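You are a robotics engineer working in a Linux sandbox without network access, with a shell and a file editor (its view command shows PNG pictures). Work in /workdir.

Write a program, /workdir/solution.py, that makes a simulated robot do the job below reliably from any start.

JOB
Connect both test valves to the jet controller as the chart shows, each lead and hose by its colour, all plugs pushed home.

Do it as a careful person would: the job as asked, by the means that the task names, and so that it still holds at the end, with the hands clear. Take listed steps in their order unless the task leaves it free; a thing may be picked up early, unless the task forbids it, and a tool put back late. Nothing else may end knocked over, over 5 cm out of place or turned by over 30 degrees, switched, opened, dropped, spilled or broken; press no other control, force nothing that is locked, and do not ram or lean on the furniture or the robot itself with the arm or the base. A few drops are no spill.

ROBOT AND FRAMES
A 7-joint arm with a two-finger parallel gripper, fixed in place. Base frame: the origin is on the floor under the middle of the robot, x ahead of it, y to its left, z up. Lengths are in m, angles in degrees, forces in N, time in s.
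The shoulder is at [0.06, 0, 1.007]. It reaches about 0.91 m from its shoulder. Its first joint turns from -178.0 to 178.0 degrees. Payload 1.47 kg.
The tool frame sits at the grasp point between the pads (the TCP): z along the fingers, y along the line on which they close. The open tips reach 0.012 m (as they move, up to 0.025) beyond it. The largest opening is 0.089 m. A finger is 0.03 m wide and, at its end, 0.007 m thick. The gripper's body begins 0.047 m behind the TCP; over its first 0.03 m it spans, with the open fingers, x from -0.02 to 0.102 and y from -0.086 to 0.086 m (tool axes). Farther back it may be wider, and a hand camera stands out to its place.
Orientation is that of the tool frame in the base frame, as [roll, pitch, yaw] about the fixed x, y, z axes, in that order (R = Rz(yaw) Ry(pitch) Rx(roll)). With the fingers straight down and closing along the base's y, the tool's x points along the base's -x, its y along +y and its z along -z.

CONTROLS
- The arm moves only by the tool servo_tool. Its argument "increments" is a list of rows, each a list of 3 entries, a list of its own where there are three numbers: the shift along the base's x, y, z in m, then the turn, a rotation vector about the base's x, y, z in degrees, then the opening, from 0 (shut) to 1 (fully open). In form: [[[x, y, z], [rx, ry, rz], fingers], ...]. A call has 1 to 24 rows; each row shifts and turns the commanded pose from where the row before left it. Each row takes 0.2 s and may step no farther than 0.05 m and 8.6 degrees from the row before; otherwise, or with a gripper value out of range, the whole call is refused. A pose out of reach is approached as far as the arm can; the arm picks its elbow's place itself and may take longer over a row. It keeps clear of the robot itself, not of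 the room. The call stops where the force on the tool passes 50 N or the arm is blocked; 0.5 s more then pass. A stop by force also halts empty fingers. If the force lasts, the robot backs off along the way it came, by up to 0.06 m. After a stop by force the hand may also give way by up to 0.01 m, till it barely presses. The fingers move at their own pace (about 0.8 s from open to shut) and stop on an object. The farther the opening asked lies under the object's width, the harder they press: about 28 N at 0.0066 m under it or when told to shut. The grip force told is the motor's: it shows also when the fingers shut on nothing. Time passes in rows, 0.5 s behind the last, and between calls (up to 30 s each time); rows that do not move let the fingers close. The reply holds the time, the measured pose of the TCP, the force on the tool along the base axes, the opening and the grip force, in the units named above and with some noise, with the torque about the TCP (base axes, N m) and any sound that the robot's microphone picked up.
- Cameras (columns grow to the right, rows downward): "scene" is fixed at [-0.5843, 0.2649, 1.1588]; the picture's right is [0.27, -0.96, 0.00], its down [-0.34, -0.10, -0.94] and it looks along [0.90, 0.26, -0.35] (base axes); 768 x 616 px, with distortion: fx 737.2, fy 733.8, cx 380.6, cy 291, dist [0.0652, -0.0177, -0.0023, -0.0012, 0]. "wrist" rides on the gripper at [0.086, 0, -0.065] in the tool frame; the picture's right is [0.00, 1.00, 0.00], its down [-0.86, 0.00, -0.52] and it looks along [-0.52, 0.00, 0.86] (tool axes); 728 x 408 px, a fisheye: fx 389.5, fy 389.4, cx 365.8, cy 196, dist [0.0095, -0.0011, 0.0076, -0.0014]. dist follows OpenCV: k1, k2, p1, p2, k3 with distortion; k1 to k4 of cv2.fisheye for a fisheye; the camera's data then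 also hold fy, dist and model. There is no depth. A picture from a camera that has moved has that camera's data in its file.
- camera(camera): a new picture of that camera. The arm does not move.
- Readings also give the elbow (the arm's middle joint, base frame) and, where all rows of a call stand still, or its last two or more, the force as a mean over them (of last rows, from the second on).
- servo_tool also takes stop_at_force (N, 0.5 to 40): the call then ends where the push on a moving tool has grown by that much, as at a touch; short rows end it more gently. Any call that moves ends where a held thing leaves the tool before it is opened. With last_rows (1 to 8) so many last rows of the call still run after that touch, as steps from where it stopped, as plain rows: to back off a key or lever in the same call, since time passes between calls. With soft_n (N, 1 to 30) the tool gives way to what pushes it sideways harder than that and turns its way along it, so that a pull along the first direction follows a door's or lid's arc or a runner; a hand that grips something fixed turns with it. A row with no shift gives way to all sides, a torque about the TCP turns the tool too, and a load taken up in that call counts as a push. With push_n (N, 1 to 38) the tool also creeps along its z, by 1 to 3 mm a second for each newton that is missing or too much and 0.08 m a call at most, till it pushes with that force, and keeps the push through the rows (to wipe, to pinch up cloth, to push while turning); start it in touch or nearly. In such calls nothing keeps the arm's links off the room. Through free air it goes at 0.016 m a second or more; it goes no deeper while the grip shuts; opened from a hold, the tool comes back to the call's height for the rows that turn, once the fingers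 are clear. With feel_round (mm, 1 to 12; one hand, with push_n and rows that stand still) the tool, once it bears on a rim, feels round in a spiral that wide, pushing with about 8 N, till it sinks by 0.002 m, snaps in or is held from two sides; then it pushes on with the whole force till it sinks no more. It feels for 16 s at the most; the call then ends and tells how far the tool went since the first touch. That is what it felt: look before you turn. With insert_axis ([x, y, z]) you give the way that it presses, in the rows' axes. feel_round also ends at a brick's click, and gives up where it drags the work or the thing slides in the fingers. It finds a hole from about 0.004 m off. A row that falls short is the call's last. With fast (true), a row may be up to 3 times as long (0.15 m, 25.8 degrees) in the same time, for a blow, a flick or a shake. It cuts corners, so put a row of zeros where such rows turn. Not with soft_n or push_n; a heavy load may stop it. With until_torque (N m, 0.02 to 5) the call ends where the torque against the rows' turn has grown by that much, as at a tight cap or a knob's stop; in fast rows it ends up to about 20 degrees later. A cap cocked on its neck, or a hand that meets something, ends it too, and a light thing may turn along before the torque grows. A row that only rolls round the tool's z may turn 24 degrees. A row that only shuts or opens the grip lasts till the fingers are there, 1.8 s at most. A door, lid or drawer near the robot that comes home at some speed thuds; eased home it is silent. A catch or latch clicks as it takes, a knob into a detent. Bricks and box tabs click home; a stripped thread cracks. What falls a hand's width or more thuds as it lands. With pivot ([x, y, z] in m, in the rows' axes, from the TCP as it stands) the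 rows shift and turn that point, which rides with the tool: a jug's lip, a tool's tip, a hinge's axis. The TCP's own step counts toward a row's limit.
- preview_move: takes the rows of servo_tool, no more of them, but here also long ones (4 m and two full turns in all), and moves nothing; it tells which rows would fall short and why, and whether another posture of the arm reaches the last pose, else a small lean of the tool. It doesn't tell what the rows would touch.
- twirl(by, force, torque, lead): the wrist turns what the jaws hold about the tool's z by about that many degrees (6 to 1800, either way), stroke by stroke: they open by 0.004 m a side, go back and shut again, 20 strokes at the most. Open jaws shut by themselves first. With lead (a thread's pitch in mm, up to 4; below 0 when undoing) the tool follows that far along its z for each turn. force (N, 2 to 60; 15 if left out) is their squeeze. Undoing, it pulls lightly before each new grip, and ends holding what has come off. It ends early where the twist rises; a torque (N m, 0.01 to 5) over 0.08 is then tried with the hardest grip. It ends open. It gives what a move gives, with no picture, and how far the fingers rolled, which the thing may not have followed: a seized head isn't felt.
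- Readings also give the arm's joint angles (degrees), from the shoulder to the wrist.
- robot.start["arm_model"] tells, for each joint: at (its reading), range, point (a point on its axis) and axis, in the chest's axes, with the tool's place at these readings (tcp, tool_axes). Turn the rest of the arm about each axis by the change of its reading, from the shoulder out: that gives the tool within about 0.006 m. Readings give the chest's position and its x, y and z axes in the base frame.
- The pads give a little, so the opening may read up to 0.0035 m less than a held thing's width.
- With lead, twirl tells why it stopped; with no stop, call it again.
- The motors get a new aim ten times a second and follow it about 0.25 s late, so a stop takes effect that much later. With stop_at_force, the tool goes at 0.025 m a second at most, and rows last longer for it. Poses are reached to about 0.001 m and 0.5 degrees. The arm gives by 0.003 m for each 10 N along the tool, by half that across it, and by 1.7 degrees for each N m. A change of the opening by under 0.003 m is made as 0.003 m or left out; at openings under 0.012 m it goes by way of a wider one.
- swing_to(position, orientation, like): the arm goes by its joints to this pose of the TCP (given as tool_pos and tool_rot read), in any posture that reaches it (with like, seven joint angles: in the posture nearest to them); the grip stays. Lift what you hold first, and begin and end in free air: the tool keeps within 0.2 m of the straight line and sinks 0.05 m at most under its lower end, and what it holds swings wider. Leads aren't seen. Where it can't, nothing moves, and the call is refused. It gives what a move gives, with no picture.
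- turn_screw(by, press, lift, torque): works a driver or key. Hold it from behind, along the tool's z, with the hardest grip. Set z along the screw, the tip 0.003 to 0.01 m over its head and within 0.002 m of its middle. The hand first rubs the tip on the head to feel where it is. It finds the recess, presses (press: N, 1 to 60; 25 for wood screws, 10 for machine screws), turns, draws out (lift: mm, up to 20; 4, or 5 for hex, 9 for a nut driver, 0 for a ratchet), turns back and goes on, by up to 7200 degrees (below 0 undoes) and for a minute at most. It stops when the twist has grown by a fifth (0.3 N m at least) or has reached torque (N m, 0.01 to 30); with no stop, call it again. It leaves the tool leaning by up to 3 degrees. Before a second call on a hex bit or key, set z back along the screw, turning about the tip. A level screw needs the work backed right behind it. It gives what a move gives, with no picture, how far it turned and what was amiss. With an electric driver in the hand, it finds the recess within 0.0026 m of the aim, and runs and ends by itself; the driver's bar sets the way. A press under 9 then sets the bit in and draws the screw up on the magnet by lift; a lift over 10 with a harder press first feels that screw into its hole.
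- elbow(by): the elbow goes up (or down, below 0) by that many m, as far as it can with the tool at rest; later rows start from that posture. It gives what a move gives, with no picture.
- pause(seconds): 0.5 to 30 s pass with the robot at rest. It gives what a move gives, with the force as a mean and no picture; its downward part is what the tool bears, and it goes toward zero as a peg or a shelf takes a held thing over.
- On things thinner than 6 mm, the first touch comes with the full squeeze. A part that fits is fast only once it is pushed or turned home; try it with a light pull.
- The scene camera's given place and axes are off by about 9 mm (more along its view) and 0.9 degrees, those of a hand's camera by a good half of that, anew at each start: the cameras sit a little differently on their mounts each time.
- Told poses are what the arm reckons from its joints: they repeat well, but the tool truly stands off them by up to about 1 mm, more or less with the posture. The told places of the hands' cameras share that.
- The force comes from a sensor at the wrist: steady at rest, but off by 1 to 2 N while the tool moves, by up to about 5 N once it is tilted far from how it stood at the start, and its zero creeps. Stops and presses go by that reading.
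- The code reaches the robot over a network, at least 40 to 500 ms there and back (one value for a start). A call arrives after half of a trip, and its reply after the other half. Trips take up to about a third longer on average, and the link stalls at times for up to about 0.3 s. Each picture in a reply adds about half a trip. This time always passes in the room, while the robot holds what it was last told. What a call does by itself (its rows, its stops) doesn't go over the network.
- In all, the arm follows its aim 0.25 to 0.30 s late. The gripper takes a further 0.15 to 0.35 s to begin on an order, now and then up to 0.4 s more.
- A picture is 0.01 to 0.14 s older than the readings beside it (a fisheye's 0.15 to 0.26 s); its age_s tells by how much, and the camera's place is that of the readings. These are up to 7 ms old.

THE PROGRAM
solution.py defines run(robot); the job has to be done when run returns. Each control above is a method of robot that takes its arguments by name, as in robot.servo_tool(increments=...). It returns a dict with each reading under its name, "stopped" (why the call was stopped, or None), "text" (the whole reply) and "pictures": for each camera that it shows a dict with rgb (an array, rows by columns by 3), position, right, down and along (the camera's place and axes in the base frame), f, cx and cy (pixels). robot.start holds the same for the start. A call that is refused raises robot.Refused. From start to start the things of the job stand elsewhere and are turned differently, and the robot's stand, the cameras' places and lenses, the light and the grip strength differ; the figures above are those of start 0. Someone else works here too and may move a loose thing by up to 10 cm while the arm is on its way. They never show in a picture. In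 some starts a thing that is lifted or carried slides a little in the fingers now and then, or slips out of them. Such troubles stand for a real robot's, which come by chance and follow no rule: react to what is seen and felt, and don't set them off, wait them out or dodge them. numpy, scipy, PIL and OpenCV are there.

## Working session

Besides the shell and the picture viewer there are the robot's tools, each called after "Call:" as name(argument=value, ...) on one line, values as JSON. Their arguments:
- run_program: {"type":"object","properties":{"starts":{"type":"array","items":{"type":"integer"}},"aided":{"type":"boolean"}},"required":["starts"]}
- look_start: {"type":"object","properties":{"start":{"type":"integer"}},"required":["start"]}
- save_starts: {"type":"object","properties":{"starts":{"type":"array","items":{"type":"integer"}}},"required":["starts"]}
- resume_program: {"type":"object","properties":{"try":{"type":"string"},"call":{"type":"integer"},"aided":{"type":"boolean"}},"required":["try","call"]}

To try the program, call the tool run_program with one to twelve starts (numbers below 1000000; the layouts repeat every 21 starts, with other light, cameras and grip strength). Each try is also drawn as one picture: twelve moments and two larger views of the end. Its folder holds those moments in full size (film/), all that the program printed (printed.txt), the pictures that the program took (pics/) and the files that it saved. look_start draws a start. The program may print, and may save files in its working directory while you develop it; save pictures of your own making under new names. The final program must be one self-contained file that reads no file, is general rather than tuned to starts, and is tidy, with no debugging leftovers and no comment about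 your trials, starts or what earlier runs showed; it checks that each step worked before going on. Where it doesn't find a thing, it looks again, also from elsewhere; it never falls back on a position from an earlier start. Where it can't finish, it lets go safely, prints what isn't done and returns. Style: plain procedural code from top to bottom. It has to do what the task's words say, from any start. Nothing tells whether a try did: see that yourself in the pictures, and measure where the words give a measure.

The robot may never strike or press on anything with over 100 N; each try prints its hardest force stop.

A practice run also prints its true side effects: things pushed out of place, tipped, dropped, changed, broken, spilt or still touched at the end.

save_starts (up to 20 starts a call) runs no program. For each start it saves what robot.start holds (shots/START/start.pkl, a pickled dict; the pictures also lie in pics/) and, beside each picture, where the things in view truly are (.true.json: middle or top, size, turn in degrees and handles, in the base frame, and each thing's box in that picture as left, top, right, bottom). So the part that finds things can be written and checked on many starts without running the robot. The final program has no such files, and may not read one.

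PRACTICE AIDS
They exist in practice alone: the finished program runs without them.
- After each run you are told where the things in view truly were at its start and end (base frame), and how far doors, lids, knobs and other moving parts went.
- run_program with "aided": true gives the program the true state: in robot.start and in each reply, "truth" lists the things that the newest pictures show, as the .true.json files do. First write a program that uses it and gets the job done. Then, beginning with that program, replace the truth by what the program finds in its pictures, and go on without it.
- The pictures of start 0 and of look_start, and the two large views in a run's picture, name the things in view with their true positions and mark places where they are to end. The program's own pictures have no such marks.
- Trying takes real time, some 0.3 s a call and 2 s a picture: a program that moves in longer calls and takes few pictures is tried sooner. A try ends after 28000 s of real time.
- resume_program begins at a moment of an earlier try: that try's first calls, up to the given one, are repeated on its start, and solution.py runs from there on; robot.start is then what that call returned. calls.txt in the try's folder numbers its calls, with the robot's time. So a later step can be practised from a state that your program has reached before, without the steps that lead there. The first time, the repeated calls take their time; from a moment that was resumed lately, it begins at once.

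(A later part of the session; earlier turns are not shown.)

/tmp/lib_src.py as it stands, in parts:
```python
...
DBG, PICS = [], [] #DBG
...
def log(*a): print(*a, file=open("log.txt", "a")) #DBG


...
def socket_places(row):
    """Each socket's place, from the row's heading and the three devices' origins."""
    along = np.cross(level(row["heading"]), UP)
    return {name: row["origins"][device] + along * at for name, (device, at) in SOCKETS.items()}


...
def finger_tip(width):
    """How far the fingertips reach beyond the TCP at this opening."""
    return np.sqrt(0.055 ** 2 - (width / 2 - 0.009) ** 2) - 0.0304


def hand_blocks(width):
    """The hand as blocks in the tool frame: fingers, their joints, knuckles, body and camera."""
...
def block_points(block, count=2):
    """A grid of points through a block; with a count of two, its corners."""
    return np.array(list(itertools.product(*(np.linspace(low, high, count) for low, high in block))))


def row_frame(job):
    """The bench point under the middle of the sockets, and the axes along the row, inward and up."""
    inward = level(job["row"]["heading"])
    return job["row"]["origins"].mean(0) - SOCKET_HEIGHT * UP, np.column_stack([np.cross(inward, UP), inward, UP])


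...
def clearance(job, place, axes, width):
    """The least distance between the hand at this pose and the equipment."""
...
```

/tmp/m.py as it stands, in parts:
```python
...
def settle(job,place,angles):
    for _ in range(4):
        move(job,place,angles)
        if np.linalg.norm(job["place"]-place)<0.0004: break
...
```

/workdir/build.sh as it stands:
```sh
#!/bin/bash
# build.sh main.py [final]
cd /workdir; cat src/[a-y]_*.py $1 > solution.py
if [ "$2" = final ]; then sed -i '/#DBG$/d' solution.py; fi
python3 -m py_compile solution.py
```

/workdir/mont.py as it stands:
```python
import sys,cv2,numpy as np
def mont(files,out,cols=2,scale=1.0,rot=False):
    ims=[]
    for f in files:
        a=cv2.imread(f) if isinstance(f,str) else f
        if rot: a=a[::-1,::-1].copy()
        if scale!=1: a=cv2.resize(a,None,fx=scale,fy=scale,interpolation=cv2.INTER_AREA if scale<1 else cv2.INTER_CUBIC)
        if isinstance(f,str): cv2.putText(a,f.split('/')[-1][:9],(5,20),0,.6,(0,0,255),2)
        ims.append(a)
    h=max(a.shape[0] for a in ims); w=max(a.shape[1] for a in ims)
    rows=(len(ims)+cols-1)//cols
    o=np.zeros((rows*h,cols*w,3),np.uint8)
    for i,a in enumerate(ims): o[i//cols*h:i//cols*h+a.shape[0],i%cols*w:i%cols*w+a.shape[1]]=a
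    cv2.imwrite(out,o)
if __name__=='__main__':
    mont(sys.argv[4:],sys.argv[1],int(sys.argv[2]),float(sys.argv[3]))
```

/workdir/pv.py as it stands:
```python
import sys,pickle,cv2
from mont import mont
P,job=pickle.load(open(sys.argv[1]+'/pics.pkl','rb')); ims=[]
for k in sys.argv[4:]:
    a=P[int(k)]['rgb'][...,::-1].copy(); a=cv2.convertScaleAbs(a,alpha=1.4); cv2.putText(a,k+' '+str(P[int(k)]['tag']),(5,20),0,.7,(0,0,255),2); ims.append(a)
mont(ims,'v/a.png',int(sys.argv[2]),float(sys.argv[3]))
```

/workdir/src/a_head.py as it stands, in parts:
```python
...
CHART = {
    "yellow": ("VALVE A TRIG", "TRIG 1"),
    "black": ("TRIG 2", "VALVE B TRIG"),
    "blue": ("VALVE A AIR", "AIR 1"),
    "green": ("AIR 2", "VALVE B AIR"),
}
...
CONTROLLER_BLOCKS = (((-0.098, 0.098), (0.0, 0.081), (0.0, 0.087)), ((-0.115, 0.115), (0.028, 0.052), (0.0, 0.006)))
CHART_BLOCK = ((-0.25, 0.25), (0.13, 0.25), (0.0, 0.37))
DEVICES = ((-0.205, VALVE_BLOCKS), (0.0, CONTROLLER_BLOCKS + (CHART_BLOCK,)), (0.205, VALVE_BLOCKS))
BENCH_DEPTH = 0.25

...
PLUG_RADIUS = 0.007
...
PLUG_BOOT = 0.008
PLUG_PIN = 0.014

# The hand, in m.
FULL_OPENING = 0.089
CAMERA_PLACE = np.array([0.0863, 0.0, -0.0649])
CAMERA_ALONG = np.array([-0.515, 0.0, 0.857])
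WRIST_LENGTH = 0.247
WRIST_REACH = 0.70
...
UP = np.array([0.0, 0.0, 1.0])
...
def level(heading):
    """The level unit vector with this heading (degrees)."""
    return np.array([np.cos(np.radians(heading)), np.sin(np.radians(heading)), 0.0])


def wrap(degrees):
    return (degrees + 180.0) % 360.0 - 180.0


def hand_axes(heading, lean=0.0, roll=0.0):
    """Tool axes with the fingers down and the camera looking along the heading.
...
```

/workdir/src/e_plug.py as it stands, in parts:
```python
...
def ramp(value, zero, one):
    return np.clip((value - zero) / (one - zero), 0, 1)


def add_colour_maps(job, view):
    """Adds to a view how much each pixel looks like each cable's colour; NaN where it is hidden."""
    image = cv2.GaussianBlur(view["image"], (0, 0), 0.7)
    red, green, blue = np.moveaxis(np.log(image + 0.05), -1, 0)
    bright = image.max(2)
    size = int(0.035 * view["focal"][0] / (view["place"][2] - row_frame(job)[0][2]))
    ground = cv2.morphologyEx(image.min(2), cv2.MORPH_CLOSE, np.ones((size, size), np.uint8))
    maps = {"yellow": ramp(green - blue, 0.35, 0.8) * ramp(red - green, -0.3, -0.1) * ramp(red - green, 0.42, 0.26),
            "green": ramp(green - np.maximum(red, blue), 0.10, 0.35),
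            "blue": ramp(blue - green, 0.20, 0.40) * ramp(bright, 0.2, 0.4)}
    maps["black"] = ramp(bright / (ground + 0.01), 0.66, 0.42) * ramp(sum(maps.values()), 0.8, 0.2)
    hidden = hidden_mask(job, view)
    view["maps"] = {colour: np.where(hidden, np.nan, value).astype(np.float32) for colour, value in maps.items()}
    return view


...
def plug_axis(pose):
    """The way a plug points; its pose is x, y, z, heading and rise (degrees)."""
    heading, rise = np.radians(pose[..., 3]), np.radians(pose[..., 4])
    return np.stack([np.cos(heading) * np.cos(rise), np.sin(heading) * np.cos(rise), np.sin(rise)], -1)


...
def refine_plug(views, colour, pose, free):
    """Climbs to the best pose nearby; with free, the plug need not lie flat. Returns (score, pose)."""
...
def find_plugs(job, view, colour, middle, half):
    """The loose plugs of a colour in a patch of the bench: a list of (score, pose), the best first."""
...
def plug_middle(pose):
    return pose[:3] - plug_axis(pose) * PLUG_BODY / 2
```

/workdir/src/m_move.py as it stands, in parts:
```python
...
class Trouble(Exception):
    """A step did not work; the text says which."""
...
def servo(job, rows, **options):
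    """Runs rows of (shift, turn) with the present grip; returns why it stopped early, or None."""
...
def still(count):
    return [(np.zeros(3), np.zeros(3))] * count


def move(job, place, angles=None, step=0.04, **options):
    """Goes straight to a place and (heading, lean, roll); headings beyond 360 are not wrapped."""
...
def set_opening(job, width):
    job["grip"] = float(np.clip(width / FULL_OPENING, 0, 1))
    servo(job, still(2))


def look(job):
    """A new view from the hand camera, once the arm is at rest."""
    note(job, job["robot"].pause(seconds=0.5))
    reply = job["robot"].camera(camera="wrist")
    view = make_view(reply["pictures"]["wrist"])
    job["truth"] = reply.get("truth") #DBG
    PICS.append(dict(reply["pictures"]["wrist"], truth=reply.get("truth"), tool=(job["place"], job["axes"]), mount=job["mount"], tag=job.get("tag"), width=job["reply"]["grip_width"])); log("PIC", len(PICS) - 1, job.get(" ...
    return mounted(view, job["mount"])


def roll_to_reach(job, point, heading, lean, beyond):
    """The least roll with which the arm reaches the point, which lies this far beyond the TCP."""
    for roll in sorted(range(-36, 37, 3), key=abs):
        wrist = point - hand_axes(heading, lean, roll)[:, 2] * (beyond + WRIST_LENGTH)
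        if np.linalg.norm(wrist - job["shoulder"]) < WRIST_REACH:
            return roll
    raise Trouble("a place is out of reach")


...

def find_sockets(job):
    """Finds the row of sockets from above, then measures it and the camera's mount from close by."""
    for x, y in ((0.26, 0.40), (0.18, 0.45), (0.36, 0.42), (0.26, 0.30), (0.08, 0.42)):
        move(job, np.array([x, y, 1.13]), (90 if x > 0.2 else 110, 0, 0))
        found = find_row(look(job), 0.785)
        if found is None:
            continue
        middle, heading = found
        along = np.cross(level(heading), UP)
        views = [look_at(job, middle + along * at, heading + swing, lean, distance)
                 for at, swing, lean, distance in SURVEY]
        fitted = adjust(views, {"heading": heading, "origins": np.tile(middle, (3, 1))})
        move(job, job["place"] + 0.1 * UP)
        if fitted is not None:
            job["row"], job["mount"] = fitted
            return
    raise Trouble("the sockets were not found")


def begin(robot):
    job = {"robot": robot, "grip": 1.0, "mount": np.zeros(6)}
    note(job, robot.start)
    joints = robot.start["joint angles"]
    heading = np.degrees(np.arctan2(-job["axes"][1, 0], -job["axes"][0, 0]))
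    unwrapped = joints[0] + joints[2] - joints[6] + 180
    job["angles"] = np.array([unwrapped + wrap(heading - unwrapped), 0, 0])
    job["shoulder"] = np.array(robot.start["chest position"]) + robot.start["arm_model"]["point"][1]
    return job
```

View /workdir/v/a.png

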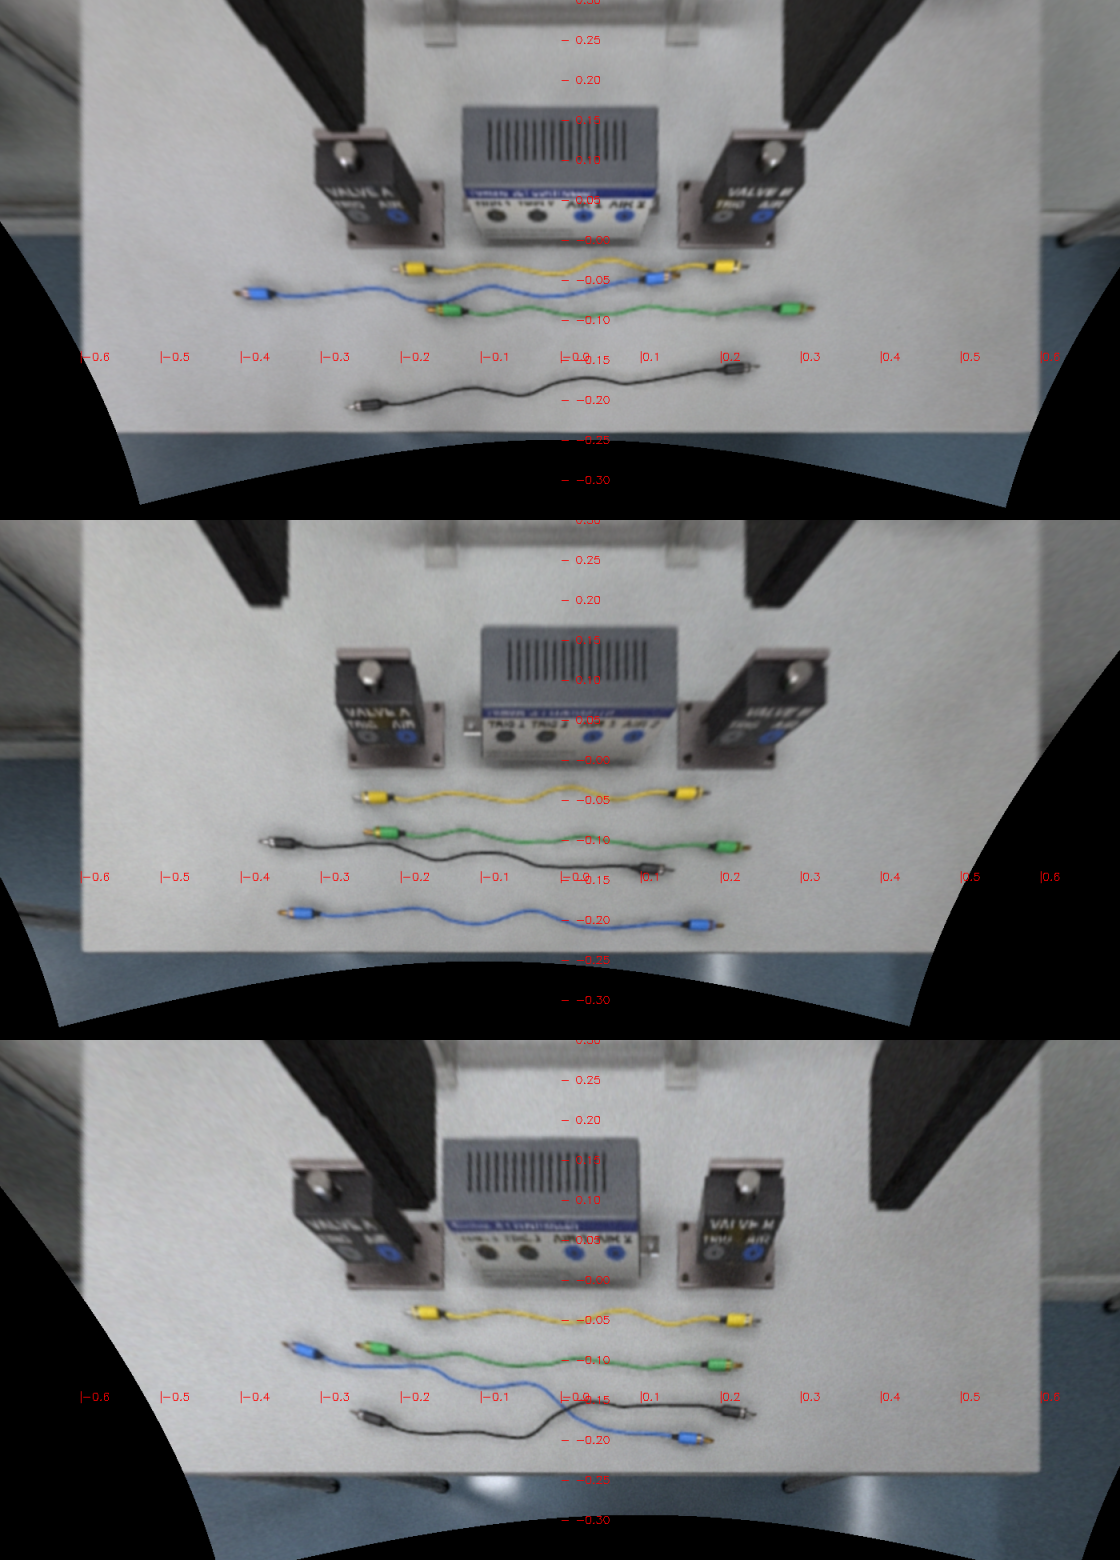

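```bash
cd /workdir; python3 - <<'E'
s=open('src/a_head.py').read()
s=s.replace("CHART_BLOCK = ((-0.25, 0.25), (0.13, 0.25), (0.0, 0.37))","CHART_BLOCK = ((-0.25, 0.25), (0.24, 0.32), (0.0, 0.37))").replace("BENCH_DEPTH = 0.25","BENCH_DEPTH = 0.24")
s=s.replace("PLUG_PIN = 0.014\n","""PLUG_PIN = 0.014
GRIP_BACK = 0.021
GRIP_OPENING = 0.022
""")
open('src/a_head.py','w').write(s)
s=open('src/e_plug.py').read()
s=s.replace("ramp(sum(maps.values()), 0.8, 0.2)","ramp(sum(maps.values()), 0.8, 0.2) * ramp(ground, 0.4, 0.55)")
open('src/e_plug.py','w').write(s)
s=open('src/m_move.py').read()
s=s.replace('''    job["truth"] = reply''','''    view["hand"] = (job["place"], job["axes"], job["reply"]["grip_width"])
    job["truth"] = reply''')
s=s.replace('''"mount": np.zeros(6)}''','''"mount": np.zeros(6), "filled": []}''')
s=s.replace('''width=job["reply"]["grip_width"]))''','''width=job["reply"]["grip_width"], filled=list(job["filled"])))''')
a=s.index("def roll_to_reach"); b=s.index("def find_sockets")
s=s[:a]+'''def settle(job, place, angles=None):
    """Goes to a place nearby and corrects what the arm falls short by."""
    for _ in range(3):
        move(job, place, angles)
        if np.linalg.norm(job["place"] - place) < 0.0005:
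            break


def feel_to(job, place, angles=None, force=4.0):
    """Moves slowly and stops at a touch; tells whether it got there."""
    for _ in range(6):
        start = job["place"]
        if not move(job, place, angles, step=0.02, stop_at_force=force):
            return True
        if np.linalg.norm(job["place"] - start) < 0.003:
            break
    return False


def reachable(job, place, axes):
    return np.linalg.norm(place - axes[:, 2] * WRIST_LENGTH - job["shoulder"]) < WRIST_REACH


def wrist_heading(job, place, heading):
    """The heading, plus or minus full turns, that lies within the wrist's range at this place."""
    outward = np.degrees(np.arctan2(*(place - job["shoulder"])[1::-1]))
    return outward + 168 + wrap(heading - outward - 168)


def look_at(job, target, heading, lean, distance, roll=0.0):
    """Aims the camera at a target and takes a view, tilting the hand further where it has to."""
    for more_lean, more_roll in sorted(itertools.product(range(0, 61, 3), range(-48, 49, 3)), key=np.linalg.norm):
        angles = (heading, lean + more_lean, roll + more_roll)
        axes = hand_axes(*angles)
        place = target - axes @ (CAMERA_PLACE + CAMERA_ALONG * distance)
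        if reachable(job, place, axes):
            break
    if "row" in job:
        while clearance(job, place, axes, job["reply"]["grip_width"]) < 0.012:
            place = place + 0.005 * UP
    move(job, place, angles)
    return look(job)


'''+s[b:]
open('src/m_move.py','w').write(s)
E
cat > src/n_pick.py <<'E'


# ---------------------------------------------------------------- picking up a plug

def rise_clear(job):
    """Draws the hand straight back until the fingertips are above the equipment."""
    missing = row_frame(job)[0][2] + 0.15 - job["place"][2]
    if missing > 0.003:
        move(job, job["place"] + job["axes"][:, 2] / job["axes"][2, 2] * missing, step=0.02)


def overview(job, at=0.0):
    """A view of the bench from high above a place along the row."""
    origin, frame = row_frame(job)
    rise_clear(job)
    place = origin + frame @ (at, -0.19, 0.36 if at == 0 else 0.27)
    job["grip"] = 1.0
    move(job, place, (job["row"]["heading"] + (25 if at < 0 else 0), -6, 0))
    return add_colour_maps(job, look(job))


def measure_plug(job, colour, pose):
    """Measures a plug from close by, in two views; returns (pose, views) or None."""
    views = []
    for roll in (-14, 14):
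        heading = wrist_heading(job, pose[:3], pose[3])
        views.append(add_colour_maps(job, look_at(job, plug_middle(pose), heading, -12, 0.21, roll)))
        found = find_plugs(job, views[-1], colour, plug_middle(pose), (0.04, 0.04))
        if found:
            pose = found[0][1]
        elif roll > 0:
            return None
    score, pose = refine_plug(views, colour, pose, True)
    log("measured", colour, round(score, 2), np.round(pose, 4), truth_error(job, colour, pose)) #DBG
    return (pose, views) if score > 0.45 else None


def plan_grasp(job, pose):
    """The hand's pose for taking a lying plug: (cost, place, angles), or None where there is no room."""
    floor = row_frame(job)[0][2]
    heading = wrist_heading(job, pose[:3], pose[3])
    point = pose[:3] - plug_axis(pose) * GRIP_BACK
    tips = np.concatenate([block_points(block) for block in hand_blocks(GRIP_OPENING)[[0, 5]]])
    options = itertools.product((0, 6, 12, 18, 24, -6), range(-18, 19, 3))
    for lean, roll in sorted(options, key=lambda option: abs(option[0]) + 1.5 * abs(option[1])):
        angles = (heading, lean, roll)
        axes = hand_axes(*angles)
        depth = ((point + tips @ axes.T)[:, 2].min() - floor) / -axes[2, 2]
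        place = point + axes[:, 2] * min(depth, 0.008 - finger_tip(GRIP_OPENING))
        if reachable(job, place, axes) and all(
                clearance(job, place - axes[:, 2] * up, axes, GRIP_OPENING) > 0.002 for up in (0, 0.015, 0.03, 0.05)):
            return abs(lean) + 1.5 * abs(roll), place, angles
    return None


def holds_plug(job):
    return abs(job["reply"]["grip_width"] - 2 * PLUG_RADIUS) < 0.0013


def grip(job):
    set_opening(job, 0.0)
    servo(job, still(3))


def pick_up(job, pose, place, angles):
    """Takes a plug; returns where it sits in the hand (x, z, pitch), or None."""
    down = hand_axes(*angles)[:, 2]
    job["grip"] = GRIP_OPENING / FULL_OPENING
    move(job, place - down * 0.125, angles)
    if feel_to(job, place - down * 0.02):
        settle(job, place - down * 0.02, angles)
        move(job, place + down * 0.002, step=0.004, stop_at_force=3.0)
    front = (pose[:3] - job["place"]) @ job["axes"]
    rise = np.degrees(np.arcsin(-plug_axis(pose) @ job["axes"][:, 2]))
    depth = finger_tip(2 * PLUG_RADIUS) - (plug_middle(pose) - job["place"]) @ job["axes"][:, 2]
    log("grasp", np.round(angles), "depth", round(depth * 1000, 1), "front", np.round(front * 1000, 1), "rise", round(rise, 1)) #DBG
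    if depth < 0.001:
        return None
    grip(job)
    return np.array([front[0], front[2], rise]) if holds_plug(job) else None
E
cat > src/p_plugin.py <<'E'


# ---------------------------------------------------------------- plugging in

def held_front(held):
    return np.array([held[0], 0.0, held[1]])


def socket_pose(job, name, held):
    """The hand's place and angles with the held plug home in a socket."""
    socket = socket_places(job["row"])[name]
    for roll in sorted(range(-36, 37, 3), key=abs):
        angles = (job["row"]["heading"], -held[2], roll)
        axes = hand_axes(*angles)
        place = socket - axes @ held_front(held)
        if reachable(job, place, axes):
            return place, angles
    raise Trouble(f"{name} is out of reach")


def carry(job, name, held):
    """Takes the held plug to the front of a socket, turning it so that its cable swings round in front."""
    origin, frame = row_frame(job)
    home, angles = socket_pose(job, name, held)
    near = home - frame[:, 1] * (PLUG_PIN + 0.015)
    high = origin[2] + 0.15
    up = -job["axes"][:, 2]
    stops = [(job["place"] + up * (high - job["place"][2]) / up[2], None)]
    if job["angles"][0] > angles[0] + 210:
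        beside = np.clip((job["place"] - origin) @ frame[:, 0], *((near - origin) @ frame[:, 0] + np.array([0.1, 0.2])))
        stops.append((origin + frame @ (beside, -0.22, 0.15), (angles[0] + 180, 0, 0)))
        stops.append((origin + frame @ ((near - origin) @ frame[:, 0], -0.19, 0.15), (angles[0] + 70, 0, 0)))
    stops.append((near - frame[:, 1] * 0.02 - hand_axes(*angles)[:, 2] * 0.06, angles))
    stops.append((near, angles))
    for place, angles in stops:
        if not feel_to(job, place, angles, force=7.0) or not holds_plug(job):
            return False
        job["tag"] = "carry"; look(job); log("held", np.round(held, 4), truth_held(job)) #DBG
    return True


def depth_in(job, name, held):
    """How far the held plug still is from home (below zero), by the hand's pose."""
    return (job["place"] + job["axes"] @ held_front(held) - socket_places(job["row"])[name]) @ level(job["row"]["heading"])


def enter(job, name, held):
    """Feels the pin into the socket's hole; tells whether it is in."""
    inward = level(job["row"]["heading"])
    home, angles = socket_pose(job, name, held)
    settle(job, home - inward * (PLUG_PIN + 0.003), angles)
    servo(job, still(3), push_n=9.0, feel_round=6.0, insert_axis=list(inward))
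    log("entered", round(depth_in(job, name, held) * 1000, 1), job["reply"]["stopped"]) #DBG
    return depth_in(job, name, held) > 0.003 - PLUG_PIN


def force_felt(job):
    return np.array(job["reply"].get("mean force", job["reply"]["ft_force"]))


def push(job, name, held, most_force, most_depth):
    """Pushes along the socket's axis in small steps, keeping the hand square; tells whether it snapped home."""
    inward = level(job["row"]["heading"])
    square = hand_axes(*job["angles"])
    servo(job, still(3))
    zero = np.zeros(3)
    for _ in range(60):
        force = force_felt(job) - zero
        side = force - inward * (force @ inward)
        spin = Rotation.from_matrix(square @ job["axes"].T).as_rotvec(degrees=True)
        ahead = 0.0015 if np.linalg.norm(side) < 3.0 else 0.0003
        servo(job, [(inward * ahead + side * 0.00018, spin * 0.7)] + still(2), pivot=list(map(float, job["axes"] @ held_front(held))))
        log("push", round(depth_in(job, name, held) * 1000, 1), np.round(force_felt(job), 1)) #DBG
        if "snap" in str(job["reply"].get("heard")):
            return True
        if -force_felt(job) @ inward > most_force or depth_in(job, name, held) > most_depth:
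            break
    return False


def ease_off(job):
    """Takes the load off the hand."""
    square = hand_axes(*job["angles"])
    for _ in range(8):
        force = force_felt(job)
        if np.linalg.norm(force) < 3.5:
            break
        inward = level(job["row"]["heading"])
        spin = Rotation.from_matrix(square @ job["axes"].T).as_rotvec(degrees=True)
        servo(job, [(force * 0.00015 + inward * (force @ inward) * 0.00015, spin * 0.7)] + still(2))
E
cat > src/a_zdbh.py <<'E'
def true_poses(job, colour): #DBG
    T = job.get("truth") or []; out = []; cab = [t for t in T if colour in t["name"] and "plug" not in t["name"]] #DBG
    for t in T: #DBG
        if "plug" in t["name"] and colour in t["name"]: out.append(t) #DBG
    return out #DBG
def truth_error(job, colour, pose): #DBG
    T = true_poses(job, colour) #DBG
    if not T: return None #DBG
    c = pose[:3] - plug_axis(pose) * 0.012; t = min(T, key=lambda t: np.linalg.norm(c - t["centre"])); d = c - t["centre"] #DBG
    return "err(al,ac,z)", np.round(np.array([d @ level(pose[3]), d @ level(pose[3] + 90), d[2]]) * 1000, 1).tolist(), "yaw", round(float(wrap(2 * (pose[3] - t["yaw"] + 90)) / 2), 1), "tilt", t["tilt"], round(float(pose[4]), 1) #DBG
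def truth_held(job): #DBG
    T = [t for t in job.get("truth") or [] if "plug" in t["name"]] #DBG
    if not T: return None #DBG
    t = min(T, key=lambda t: np.linalg.norm(job["place"] - t["centre"])) #DBG
    return np.round(((t["centre"] - job["place"]) @ job["axes"] - (0.012, 0, 0)) * 1000, 1).tolist(), t["tilt"] #DBG
def save(job): #DBG
    for p in PICS: #DBG
        if isinstance(p["rgb"], np.ndarray): p["rgb"] = cv2.imencode(".jpg", p["rgb"], [1, 98])[1].tobytes() #DBG
    pickle.dump((PICS, {k: v for k, v in job.items() if k != "robot"}), open("pics.pkl", "wb")) #DBG
E
cat > m3.py <<'E'
def run(robot):
    job = begin(robot)
    try:
        job["tag"] = "survey"
        find_sockets(job)
        origin, frame = row_frame(job)
        for colour in ("yellow", "blue", "black", "green"):
            for name in CHART[colour][::-1]:
                job["tag"] = "over"
                view = overview(job); robot.camera(camera="scene")
                found = [(s, p) for s, p in find_plugs(job, view, colour, origin - 0.1 * frame[:, 1], (0.55, 0.2)) if s > 0.5][:2]
                log("FOUND", colour, name, [(round(s, 2), np.round(p, 3)) for s, p in found])
                if not found: continue
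                pose = min((p for s, p in found), key=lambda p: wrist_heading(job, p[:3], p[3]))
                job["tag"] = "close"
                m = measure_plug(job, colour, pose)
                if not m: continue
                pose, views = m
                plan = plan_grasp(job, pose)
                log("plan", plan)
                if not plan: continue
                held = pick_up(job, pose, *plan[1:])
                if held is not None and carry(job, name, held) and enter(job, name, held):
                    ok = push(job, name, held, 36, 0.002)
                    log("PUSHED", ok); ease_off(job); job["filled"].append(name)
                job["tag"] = "done"
                set_opening(job, GRIP_OPENING); servo(job, still(2)); move(job, job["place"] - job["axes"][:, 2] * 0.04); look(job)
        overview(job); robot.camera(camera="scene")
    finally:
        save(job)
E
python3 - <<'E'
s=open('/workdir/pv.py').read()
s=s.replace("    a=P[int(k)]['rgb'][...,::-1].copy();","    a=P[int(k)]['rgb']; a=cv2.imdecode(np.frombuffer(a,np.uint8),1) if isinstance(a,bytes) else a; a=a[...,::-1].copy();").replace("import sys,","import numpy as np,sys,").replace("for k in sys.argv[4:]:","K=[]\nfor k in sys.argv[4:]: K+=[k] if k.lstrip('-').isdigit() else [str(i) for i,p in enumerate(P) if p['tag']==k]\nfor k in K:")
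open('/workdir/pv.py','w').write(s)
E
./build.sh m3.py
```

```text
(no output)
```

Call:
run_program(starts=[0], aided=true)

```text
start 0: the program ran to its end; ended at 707 s after 438 calls; force stops 0; side effects: none; picture: runs/011_start0/film.png
truly, at the start (base frame, m): blue air hose middle [0.123, 0.517, 0.743]; blue hose plug middle [-0.125, 0.514, 0.747], turned 90.0 degrees; blue hose plug middle [0.371, 0.534, 0.747], turned 97.0 degrees; black trigger lead middle [0.239, 0.401, 0.743]; black plug middle [0.011, 0.377, 0.747], turned 96.0 degrees; black plug middle [0.469, 0.422, 0.747], turned 96.0 degrees; green air hose middle [0.323, 0.494, 0.743]; green hose plug middle [0.111, 0.493, 0.747], turned 88.0 degrees; green hose plug middle [0.536, 0.496, 0.747], turned -90.0 degrees; yellow trigger lead middle [0.261, 0.548, 0.743]; yellow plug middle [0.067, 0.544, 0.747], turned 91.0 degrees; yellow plug middle [0.455, 0.547, 0.747], turned 91.0 degrees
truly, at the end (base frame, m): blue air hose middle [0.205, 0.498, 0.77]; blue hose plug middle [0.276, 0.573, 0.785], turned 14.0 degrees; blue hose plug middle [0.067, 0.573, 0.785], turned 2.0 degrees; black trigger lead middle [0.335, 0.46, 0.763]; black plug middle [0.433, 0.57, 0.785], turned 5.0 degrees; black plug middle [0.224, 0.573, 0.785], turned 1.0 degrees; green air hose middle [0.311, 0.47, 0.759]; green hose plug middle [0.322, 0.573, 0.786], turned -180.0 degrees; green hose plug middle [0.466, 0.463, 0.747], turned -79.0 degrees; yellow trigger lead middle [0.261, 0.548, 0.743]; yellow plug middle [0.067, 0.544, 0.747], turned 90.0 degrees; yellow plug middle [0.455, 0.547, 0.747], turned 90.0 degrees
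```

```bash
cd /workdir; grep -v '^   \|^PIC' runs/011_start0/log.txt | sed 's/np.float64//g; s/array//g' | awk '/^push/{printf "%s ",$0; p=1; next} {if(p)print ""; p=0; print}' | sed 's/push //g; s/  */ /g' | cut -c1-900
```

```text
adjust [ 1.7 2.5 -0.8] [-0.38 0.05 0.18] 90.0 [0.25 0.5838 0.7846 0.2496 0.584 0.7843 0.2495 0.5844 0.7839] rms 0.35 [4, 2, 8, 3, 7, 4, 3]
FOUND yellow TRIG 1 [((0.7), ([5.50e-02, 5.46e-01, 7.46e-01, 1.77e+02, 0.00e+00])), ((0.69), ([ 0.468, 0.547, 0.746, -0.25 , 0. ]))]
measured yellow 0.95 [ 5.5100e-02 5.4370e-01 7.4580e-01 1.7875e+02 -1.7500e+00] ('err(al,ac,z)', [-0.1, 0.6, -0.8], 'yaw', -2.2, 'tilt', 90, -1.8)
plan (22.5, ([0.0760015 , 0.53754158, 0.76764146]), ((178.75000000000003), 0, 15))
grasp [179. 0. 15.] depth -2.6 front [-21.6 -0.3 27.5] rise -1.3
FOUND yellow VALVE A TRIG [((0.7), ([5.4000e-02, 5.4500e-01, 7.4600e-01, 1.7825e+02, 0.0000e+00])), ((0.68), ([0.468, 0.547, 0.746, 0. , 0. ]))]
measured yellow 0.95 [ 5.4900e-02 5.4380e-01 7.4570e-01 1.7875e+02 -2.0000e+00] ('err(al,ac,z)', [0.1, 0.5, -0.8], 'yaw', -2.2, 'tilt', 90, -2.0)
plan (22.5, ([0.07575179, 0.53763899, 0.76764146]), ((178.75), 0, 15))
grasp [179. 0. 15.] depth -1.8 front [-22.4 -0.7 26.7] rise -1.6
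FOUND blue AIR 1 [((0.79), ([0.383, 0.535, 0.746, 6.25 , 0. ])), ((0.78), ([-1.370e-01, 5.150e-01, 7.460e-01, 1.775e+02, 0.000e+00]))]
measured blue 0.97 [-1.366e-01 5.137e-01 7.469e-01 1.780e+02 7.500e-01] ('err(al,ac,z)', [-0.4, 0.7, -0.3], 'yaw', -2.0, 'tilt', 90, 0.7)
plan (0.0, ([-0.11565105, 0.51294463, 0.7638197 ]), ((178.0), 0, 0))
grasp [178. 0. 0.] depth 6.0 front [-21. -0.1 18.3] rise 0.8
held [-0.021 0.0183 0.7507] ([-21.0, -0.6, 17.6], 90)
held [-0.021 0.0183 0.7507] ([-21.6, -0.7, 17.8], 89)
held [-0.021 0.0183 0.7507] ([-21.6, -0.6, 17.8], 89)
entered -5.3 None
-5.3 [ 0.3 -7.3 -7.7] -5.2 [-0.3 -8.2 -5.5] -5.2 [-0. -8.7 -4.4] -5.2 [ -1.1 -11.9 -2.2] -5.2 [ -1.2 -15. -0.4] -4.7 [ -1.7 -18.1 1.3] -4.4 [ -1.9 -21.5 3.3] -4.2 [ -2. -21. 2.1] -4.1 [ -1.6 -23.2 2.8] -4.1 [ -1.5 -22.5 2.1] -3.8 [ -0.5 -25.2 1.9] 0.1 [ 0.2 -18.7 -1.3] 
PUSHED True
FOUND blue VALVE A AIR [((0.83), ([ 0.36 , 0.509, 0.746, -5.5 , 0. ]))]
measured blue 0.98 [ 0.36 0.5085 0.7461 -5.25 -2. ] ('err(al,ac,z)', [0.1, -0.4, -0.4], 'yaw', 0.8, 'tilt', 90, -2.0)
plan (0.0, ([0.33906261, 0.51038185, 0.7638197 ]), ((354.75), 0, 0))
grasp [355. 0. 0.] depth 2.5 front [-21.2 0.1 22.6] rise -2.2
held [-0.0212 0.0226 -2.2009] ([-20.8, 0.6, 21.8], 91)
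held [-0.0212 0.0226 -2.2009] ([-20.6, 0.5, 21.7], 91)
held [-0.0212 0.0226 -2.2009] ([-21.0, -0.5, 21.4], 91)
held [-0.0212 0.0226 -2.2009] ([-21.5, -0.7, 21.5], 94)
held [-0.0212 0.0226 -2.2009] ([-21.5, -0.2, 21.3], 94)
entered -4.7 None
-4.7 [-1.2 -7.1 -0.5] -4.4 [ -1.4 -12.2 2.1] -4.4 [ -1.2 -14.3 3.1] -4.3 [ -1. -15.6 2.4] -4.3 [ -0.8 -16.8 3.1] -4.2 [ -0.6 -15.8 1.4] -4.2 [ -0.6 -20.7 3.9] -4.2 [ -0.3 -19.6 2.7] -4.1 [ -0.8 -22.5 3.5] -4.1 [ -0.2 -22.6 2. ] -3.9 [ -0.8 -26. 3.4] -3.7 [ -0. -24.6 2.6] -3.7 [ -0.2 -26.8 2.7] -3.3 [ 0.2 -30.8 4.1] -3.3 [ 0. -30.5 3. ] -2.3 [ 0. -29.8 1.2] -2.2 [ -0.4 -32.2 2.4] -0.8 [ -0.2 -32.9 1.7] 0.1 [ 0.1 -33.2 1.5] 1.2 [ 0.1 -34.1 2. ] 5.7 [ 0.7 -27. -2.2] 
PUSHED True
FOUND black VALVE B TRIG [((0.87), ([-1.000e-03, 3.760e-01, 7.460e-01, 1.845e+02, 0.000e+00])), ((0.83), ([0.481, 0.423, 0.746, 4.5 , 0. ]))]
measured black 0.87 [-9.0000e-04 3.7500e-01 7.4790e-01 1.8375e+02 7.5000e+00] ('err(al,ac,z)', [0.1, 1.2, -0.7], 'yaw', -2.2, 'tilt', 90, 7.5)
plan (0.0, ([0.01986907, 0.37635539, 0.7638197 ]), ((183.75), 0, 0))
grasp [184. 0. 0.] depth 5.8 front [-20.9 0.1 16.8] rise 7.5
held [-0.0209 0.0168 7.5 ] ([-20.8, -0.1, 17.9], 90)
held [-0.0209 0.0168 7.5 ] ([-21.4, -0.3, 17.9], 83)
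held [-0.0209 0.0168 7.5 ] ([-21.8, -0.0, 17.8], 82)
entered -9.6 stopped in row 3: it sank and bears again, or is held from two sides; the commanded pose is now the measured one
-9.6 [-2.5 -5.6 1.6] -9.4 [-1.9 -6.3 1.1] -9.2 [-3.2 -9. 2.6] -9.0 [-2.5 -9.5 1.3] -9.1 [ -3.4 -12.2 2.4] -8.9 [ -1.4 -12.1 1.6] -8.9 [ -3.7 -15.4 2. ] -8.9 [ -2.7 -16. 2. ] -8.9 [ -2.2 -15.4 0.5] -8.9 [ -2.6 -17.2 1.2] -8.9 [ -3.4 -20.6 2.4] -8.8 [ -0.9 -18. 1.2] -8.8 [ -1.8 -21.8 1.4] -8.7 [ -2.3 -23.8 2. ] -8.7 [ -2.5 -25.3 2.5] -8.6 [ -1.4 -23.7 0.8] -8.6 [ -2.6 -26.6 1.8] -8.7 [ -2.8 -28. 2.2] -8.6 [ -0.5 -25.8 0.1] -8.6 [ -1.1 -27.8 0.7] -7.9 [ -2.7 -31.3 2.4] -7.7 [ -1.3 -30.5 1.9] -7.6 [ -1.1 -31.4 1. ] -4.3 [ -0.7 -29. -0.7] -4.1 [ -1. -32. -0.5] -3.8 [ -1.8 -33.9 0.2] 1.2 [ 0.8 -28.7 -2.8] 1.4 [ -3.4 -35.6 -0.6] 1.3 [ -6.6 -40.9 -0.2] 
PUSHED False
FOUND black TRIG 2 [((0.86), ([0.459, 0.403, 0.746, 0.75 , 0. ]))]
measured black 0.92 [0.458 0.4036 0.7472 2.5 3.5 ] ('err(al,ac,z)', [0.0, 0.1, -0.6], 'yaw', 1.5, 'tilt', 90, 3.5)
plan (0.0, ([0.43705355, 0.4027311 , 0.7638197 ]), ((362.5), 0, 0))
grasp [362. 0. 0.] depth 6.1 front [-20.5 -1. 17.5] rise 3.5
held [-0.0205 0.0175 3.5 ] ([-21.1, -0.1, 18.0], 90)
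held [-0.0205 0.0175 3.5 ] ([-19.6, 0.8, 18.1], 90)
held [-0.0205 0.0175 3.5 ] ([-20.4, -0.5, 18.0], 90)
held [-0.0205 0.0175 3.5 ] ([-20.8, -0.3, 17.6], 87)
held [-0.0205 0.0175 3.5 ] ([-21.1, -0.1, 17.7], 87)
entered -7.3 stopped in row 3: it sank and bears again, or is held from two sides; the commanded pose is now the measured one
-7.0 [-0.6 -2.8 0.3] -6.8 [-1.8 -6.5 2.1] -6.5 [-1.9 -8. 2.4] -6.4 [-0.8 -8.3 1. ] -6.5 [ -2.2 -11.5 2.7] -6.4 [ -0.9 -10.5 1.8] -6.3 [ -2.3 -14.7 2.4] -6.2 [ -1. -13.8 1.5] -5.2 [ -1.2 -16.4 2. ] -5.1 [ -0.8 -16.6 1.5] -3.4 [ -0.9 -16.8 0.6] -3.4 [ -0.8 -19.6 1.5] -1.1 [ -0.7 -17.8 -0.1] 0.6 [ 0.1 -16.4 -0.9] 
PUSHED True
FOUND green VALVE B AIR [((0.86), ([ 0.137, 0.484, 0.746, 133.75 , 0. ])), ((0.73), ([0.566, 0.499, 0.746, 4.5 , 0. ]))]
measured green 0.98 [ 0.1373 0.4804 0.7499 136.5 -1.5 ] ('err(al,ac,z)', [-0.6, 0.7, -0.8], 'yaw', -11.5, 'tilt', 87, -1.5)
plan (0.0, ([0.15249811, 0.465917 , 0.76697676]), ((136.5), 0, 0))
grasp [136. 0. 0.] depth 9.3 front [-21.2 0.1 15.7] rise -1.7
held [-0.0212 0.0157 -1.7015] ([-21.4, -0.2, 14.5], 87)
FOUND green AIR 2 [((0.87), ([1.0500e-01, 3.3100e-01, 7.4600e-01, 2.4075e+02, 0.0000e+00])), ((0.82), ([ 0.503, 0.448, 0.746, 352.75 , 0. ]))]
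measured green 0.96 [1.0470e-01 3.3050e-01 7.4850e-01 2.4075e+02 2.7500e+00] ('err(al,ac,z)', [0.6, 1.0, 0.9], 'yaw', -1.2, 'tilt', 88, 2.8)
plan (0.0, ([0.11495961, 0.34884833, 0.76403183]), ((240.75), 0, 0))
grasp [241. 0. 0.] depth 7.2 front [-20.3 0.6 16.7] rise 2.6
held [-0.0203 0.0167 2.6492] ([-19.6, -0.1, 18.3], 88)
held [-0.0203 0.0167 2.6492] ([-20.9, -0.2, 18.1], 85)
held [-0.0203 0.0167 2.6492] ([-20.8, -0.1, 18.3], 85)
entered -8.6 None
-8.7 [ 2. -6.8 2.9] -8.7 [ 1.8 -8.3 2.2] -8.5 [ 0.7 -11.4 3.4] -8.5 [ 1. -10.8 2.1] -6.1 [ 1.8 -8.9 1.1] -6.1 [ 0.6 -12.7 2.6] -6.1 [ -0.6 -15.4 2.3] -6.1 [ -1. -17.4 3.1] -6.1 [ -0.7 -18.2 2.1] -6.0 [ -1.2 -20.4 2.9] -5.9 [ -0.7 -20.7 2.2] -5.9 [ -2.7 -24.8 3.5] -5.7 [ -0.6 -21.8 0.9] -5.6 [ -0.5 -23.8 1.6] -4.7 [ -2.9 -28.4 3.3] -4.7 [ -0.7 -25. 0.8] -4.6 [ -1.6 -29.4 2.2] -3.1 [ -1.7 -29.1 0.9] -3.1 [ -1.8 -31.1 1.3] -2.0 [ -1.7 -32.3 1.3] 1.8 [ 0.4 -25.9 -0.7] 
PUSHED True
```

View /workdir/runs/011_start0/film.png

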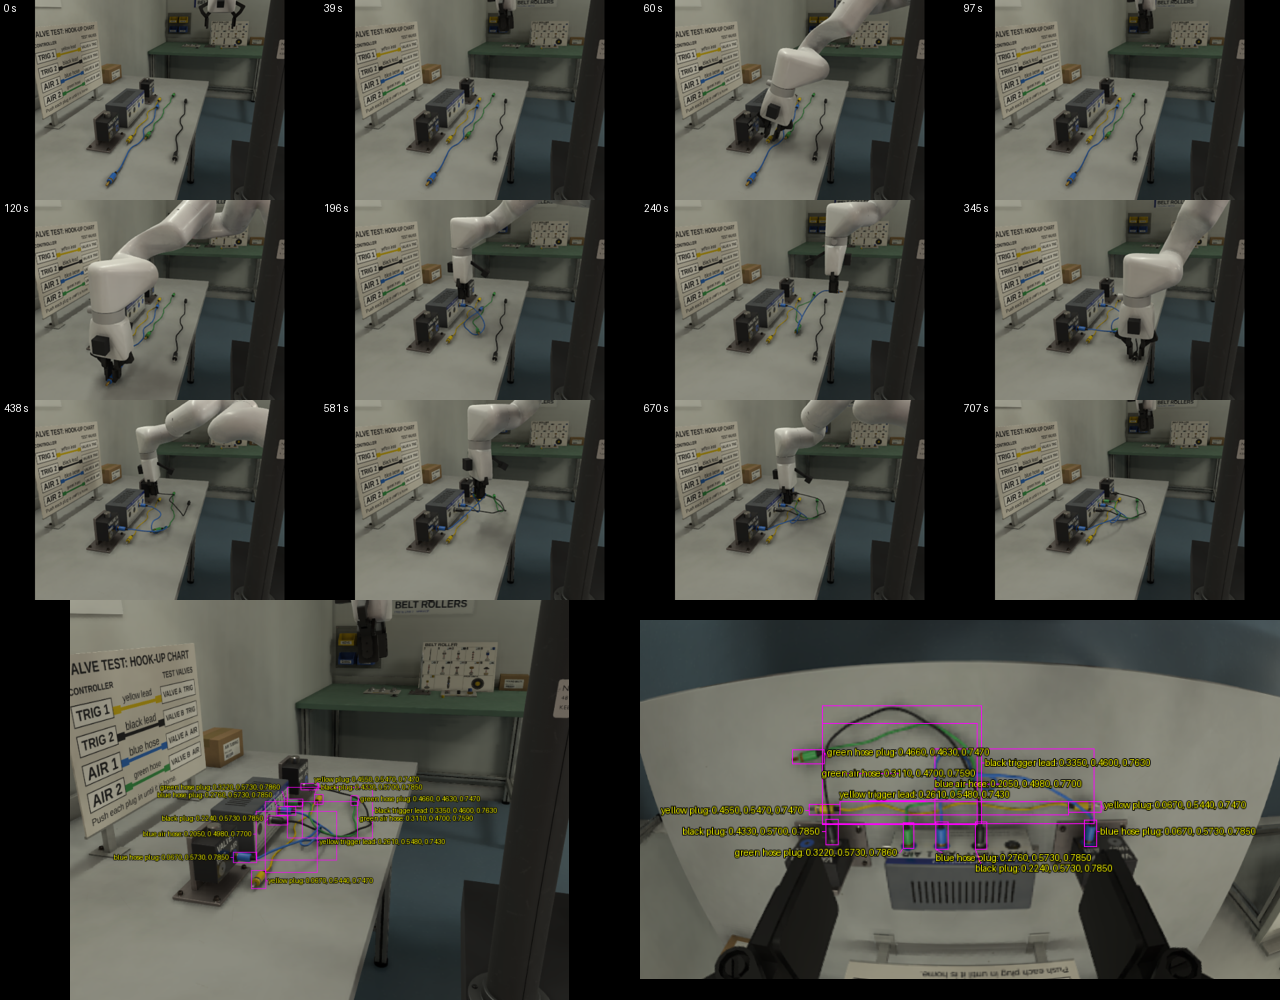

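```bash
cd /workdir; python3 - <<'E'
import os,glob,time,json
for r in ('011_start0',):
    calls={int(l.split()[0]):float(l.split()[1]) for l in open(f'runs/{r}/calls.txt')}
    F=sorted(glob.glob(f'runs/{r}/pics/*.png')); t0=os.path.getmtime(F[0]); print(time.ctime(t0))
    o=''
    for f in F[1:]:
        k=int(os.path.basename(f)[:3]); o+=f'{k}:{calls[k]:.0f}s@{os.path.getmtime(f)-t0:.0f}  '
    print(o)
for d in sorted(glob.glob('runs/*')):
    F=sorted(glob.glob(d+'/pics/*.png'))
    try: c=open(d+'/calls.txt').read().split('\n')[-2]
    except: c=''
    print(d,time.strftime('%H:%M:%S',time.gmtime(os.path.getmtime(F[0]))),time.strftime('%H:%M:%S',time.gmtime(os.path.getmtime(F[-1]))),c)
E
nproc; uptime
```

```text
Thu Jan  1 00:00:00 1970
2
 08:33:02 up  2:29,  0 users,  load average: 0.06, 0.01, 0.00Traceback (most recent call last):
  File "<stdin>", line 7, in <module>
KeyError: 0
```

```bash
cd /workdir; ls -la --time-style=full-iso runs/ | cut -c30-; ls -la --time-style=full-iso runs/011_start0 | cut -c24-; ls -la --time-style=full-iso t*.py m*.py x*.py | cut -c24-; for d in runs/*; do echo $d $(tail -n1 $d/calls.txt 2>/dev/null); done
```

```text
6 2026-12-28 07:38:44.332884360 +0000 .
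6 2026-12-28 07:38:13.324885752 +0000 ..
6 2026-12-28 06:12:14.289117439 +0000 002_start20
6 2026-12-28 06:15:49.385107779 +0000 003_start0
6 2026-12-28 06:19:33.393097719 +0000 004_start0
6 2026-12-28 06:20:11.453096010 +0000 004_start1
6 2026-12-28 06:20:47.041094412 +0000 004_start10
6 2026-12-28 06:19:37.497097535 +0000 004_start2
6 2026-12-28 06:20:39.893094733 +0000 004_start3
6 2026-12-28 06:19:35.385097630 +0000 004_start4
6 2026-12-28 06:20:38.193094809 +0000 004_start5
6 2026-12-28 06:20:08.789096130 +0000 004_start6
6 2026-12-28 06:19:36.937097560 +0000 004_start7
6 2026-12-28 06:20:05.437096280 +0000 004_start8
6 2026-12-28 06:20:11.125096025 +0000 004_start9
6 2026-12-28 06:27:11.021077168 +0000 005_start0
6 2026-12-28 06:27:06.801077357 +0000 005_start6
6 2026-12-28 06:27:14.829076997 +0000 005_start9
6 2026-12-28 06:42:01.733037167 +0000 006_start0
6 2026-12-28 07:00:21.624987772 +0000 007_start0
6 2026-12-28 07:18:46.380938159 +0000 008_start0
6 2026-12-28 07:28:24.704912187 +0000 009_start0
6 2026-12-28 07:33:22.724898803 +0000 010_start0
6 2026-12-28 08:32:33.672739334 +0000 011_start0

nt    4096 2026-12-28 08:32:33.672739334 +0000 .
nt    4096 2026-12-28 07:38:44.332884360 +0000 ..
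nt    9303 1970-01-01 00:00:00.000000000 +0000 calls.txt
nt    4096 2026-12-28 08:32:33.636739335 +0000 film
nt 1130132 1970-01-01 00:00:00.000000000 +0000 film.png
nt   77692 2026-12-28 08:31:41.424741680 +0000 log.txt
nt    4096 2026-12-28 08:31:43.504756356 +0000 pics
nt 5919202 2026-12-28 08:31:43.620741582 +0000 pics.pkl
nt       0 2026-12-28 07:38:44.857371160 +0000 printed.txt
nt   37577 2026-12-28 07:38:44.340452077 +0000 solution.py
t 1037 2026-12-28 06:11:21.893119792 +0000 m1.py
t  453 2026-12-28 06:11:47.657118635 +0000 m2.py
t 1519 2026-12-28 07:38:13.330990054 +0000 m3.py
t  787 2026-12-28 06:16:08.827279924 +0000 mont.py
t 1336 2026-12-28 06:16:35.442378192 +0000 t1.py
t  606 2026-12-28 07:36:56.031201895 +0000 t10.py
t  494 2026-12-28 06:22:38.665297340 +0000 t2.py
t  409 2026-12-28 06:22:59.106871398 +0000 t3.py
t  478 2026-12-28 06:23:21.461087477 +0000 t4.py
t 1059 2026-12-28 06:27:37.155503225 +0000 t5.py
t 1347 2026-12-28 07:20:12.380934296 +0000 t6.py
t  698 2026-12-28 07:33:51.104897528 +0000 t7.py
t  450 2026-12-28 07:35:03.649701879 +0000 t8.py
t 1080 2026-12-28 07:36:01.506183084 +0000 t9.py
t  600 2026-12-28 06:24:39.381043314 +0000 x1.py
t 2584 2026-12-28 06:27:56.981075104 +0000 x2.py
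t 3050 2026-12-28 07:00:55.442967113 +0000 x3.py
t 1058 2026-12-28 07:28:51.415612004 +0000 x4.py
t 2142 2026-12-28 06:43:56.557673115 +0000 xlib.py
runs/002_start20
runs/003_start0 34 38.0 s servo_tool
runs/004_start0 9 14.0 s camera
runs/004_start1 9 15.7 s camera
runs/004_start10 9 16.9 s camera
runs/004_start2 9 14.3 s camera
runs/004_start3 9 15.4 s camera
runs/004_start4 9 14.2 s camera
runs/004_start5 9 14.6 s camera
runs/004_start6 9 14.0 s camera
runs/004_start7 9 15.4 s camera
runs/004_start8 9 15.1 s camera
runs/004_start9 9 15.6 s camera
runs/005_start0 32 44.3 s camera
runs/005_start6 32 44.7 s camera
runs/005_start9 32 45.1 s camera
runs/006_start0 244 250.7 s servo_tool
runs/007_start0 251 259.4 s camera
runs/008_start0 273 285.6 s camera
runs/009_start0 261 283.6 s servo_tool
runs/010_start0 269 284.5 s camera
runs/011_start0 438 707.4 s camera
```

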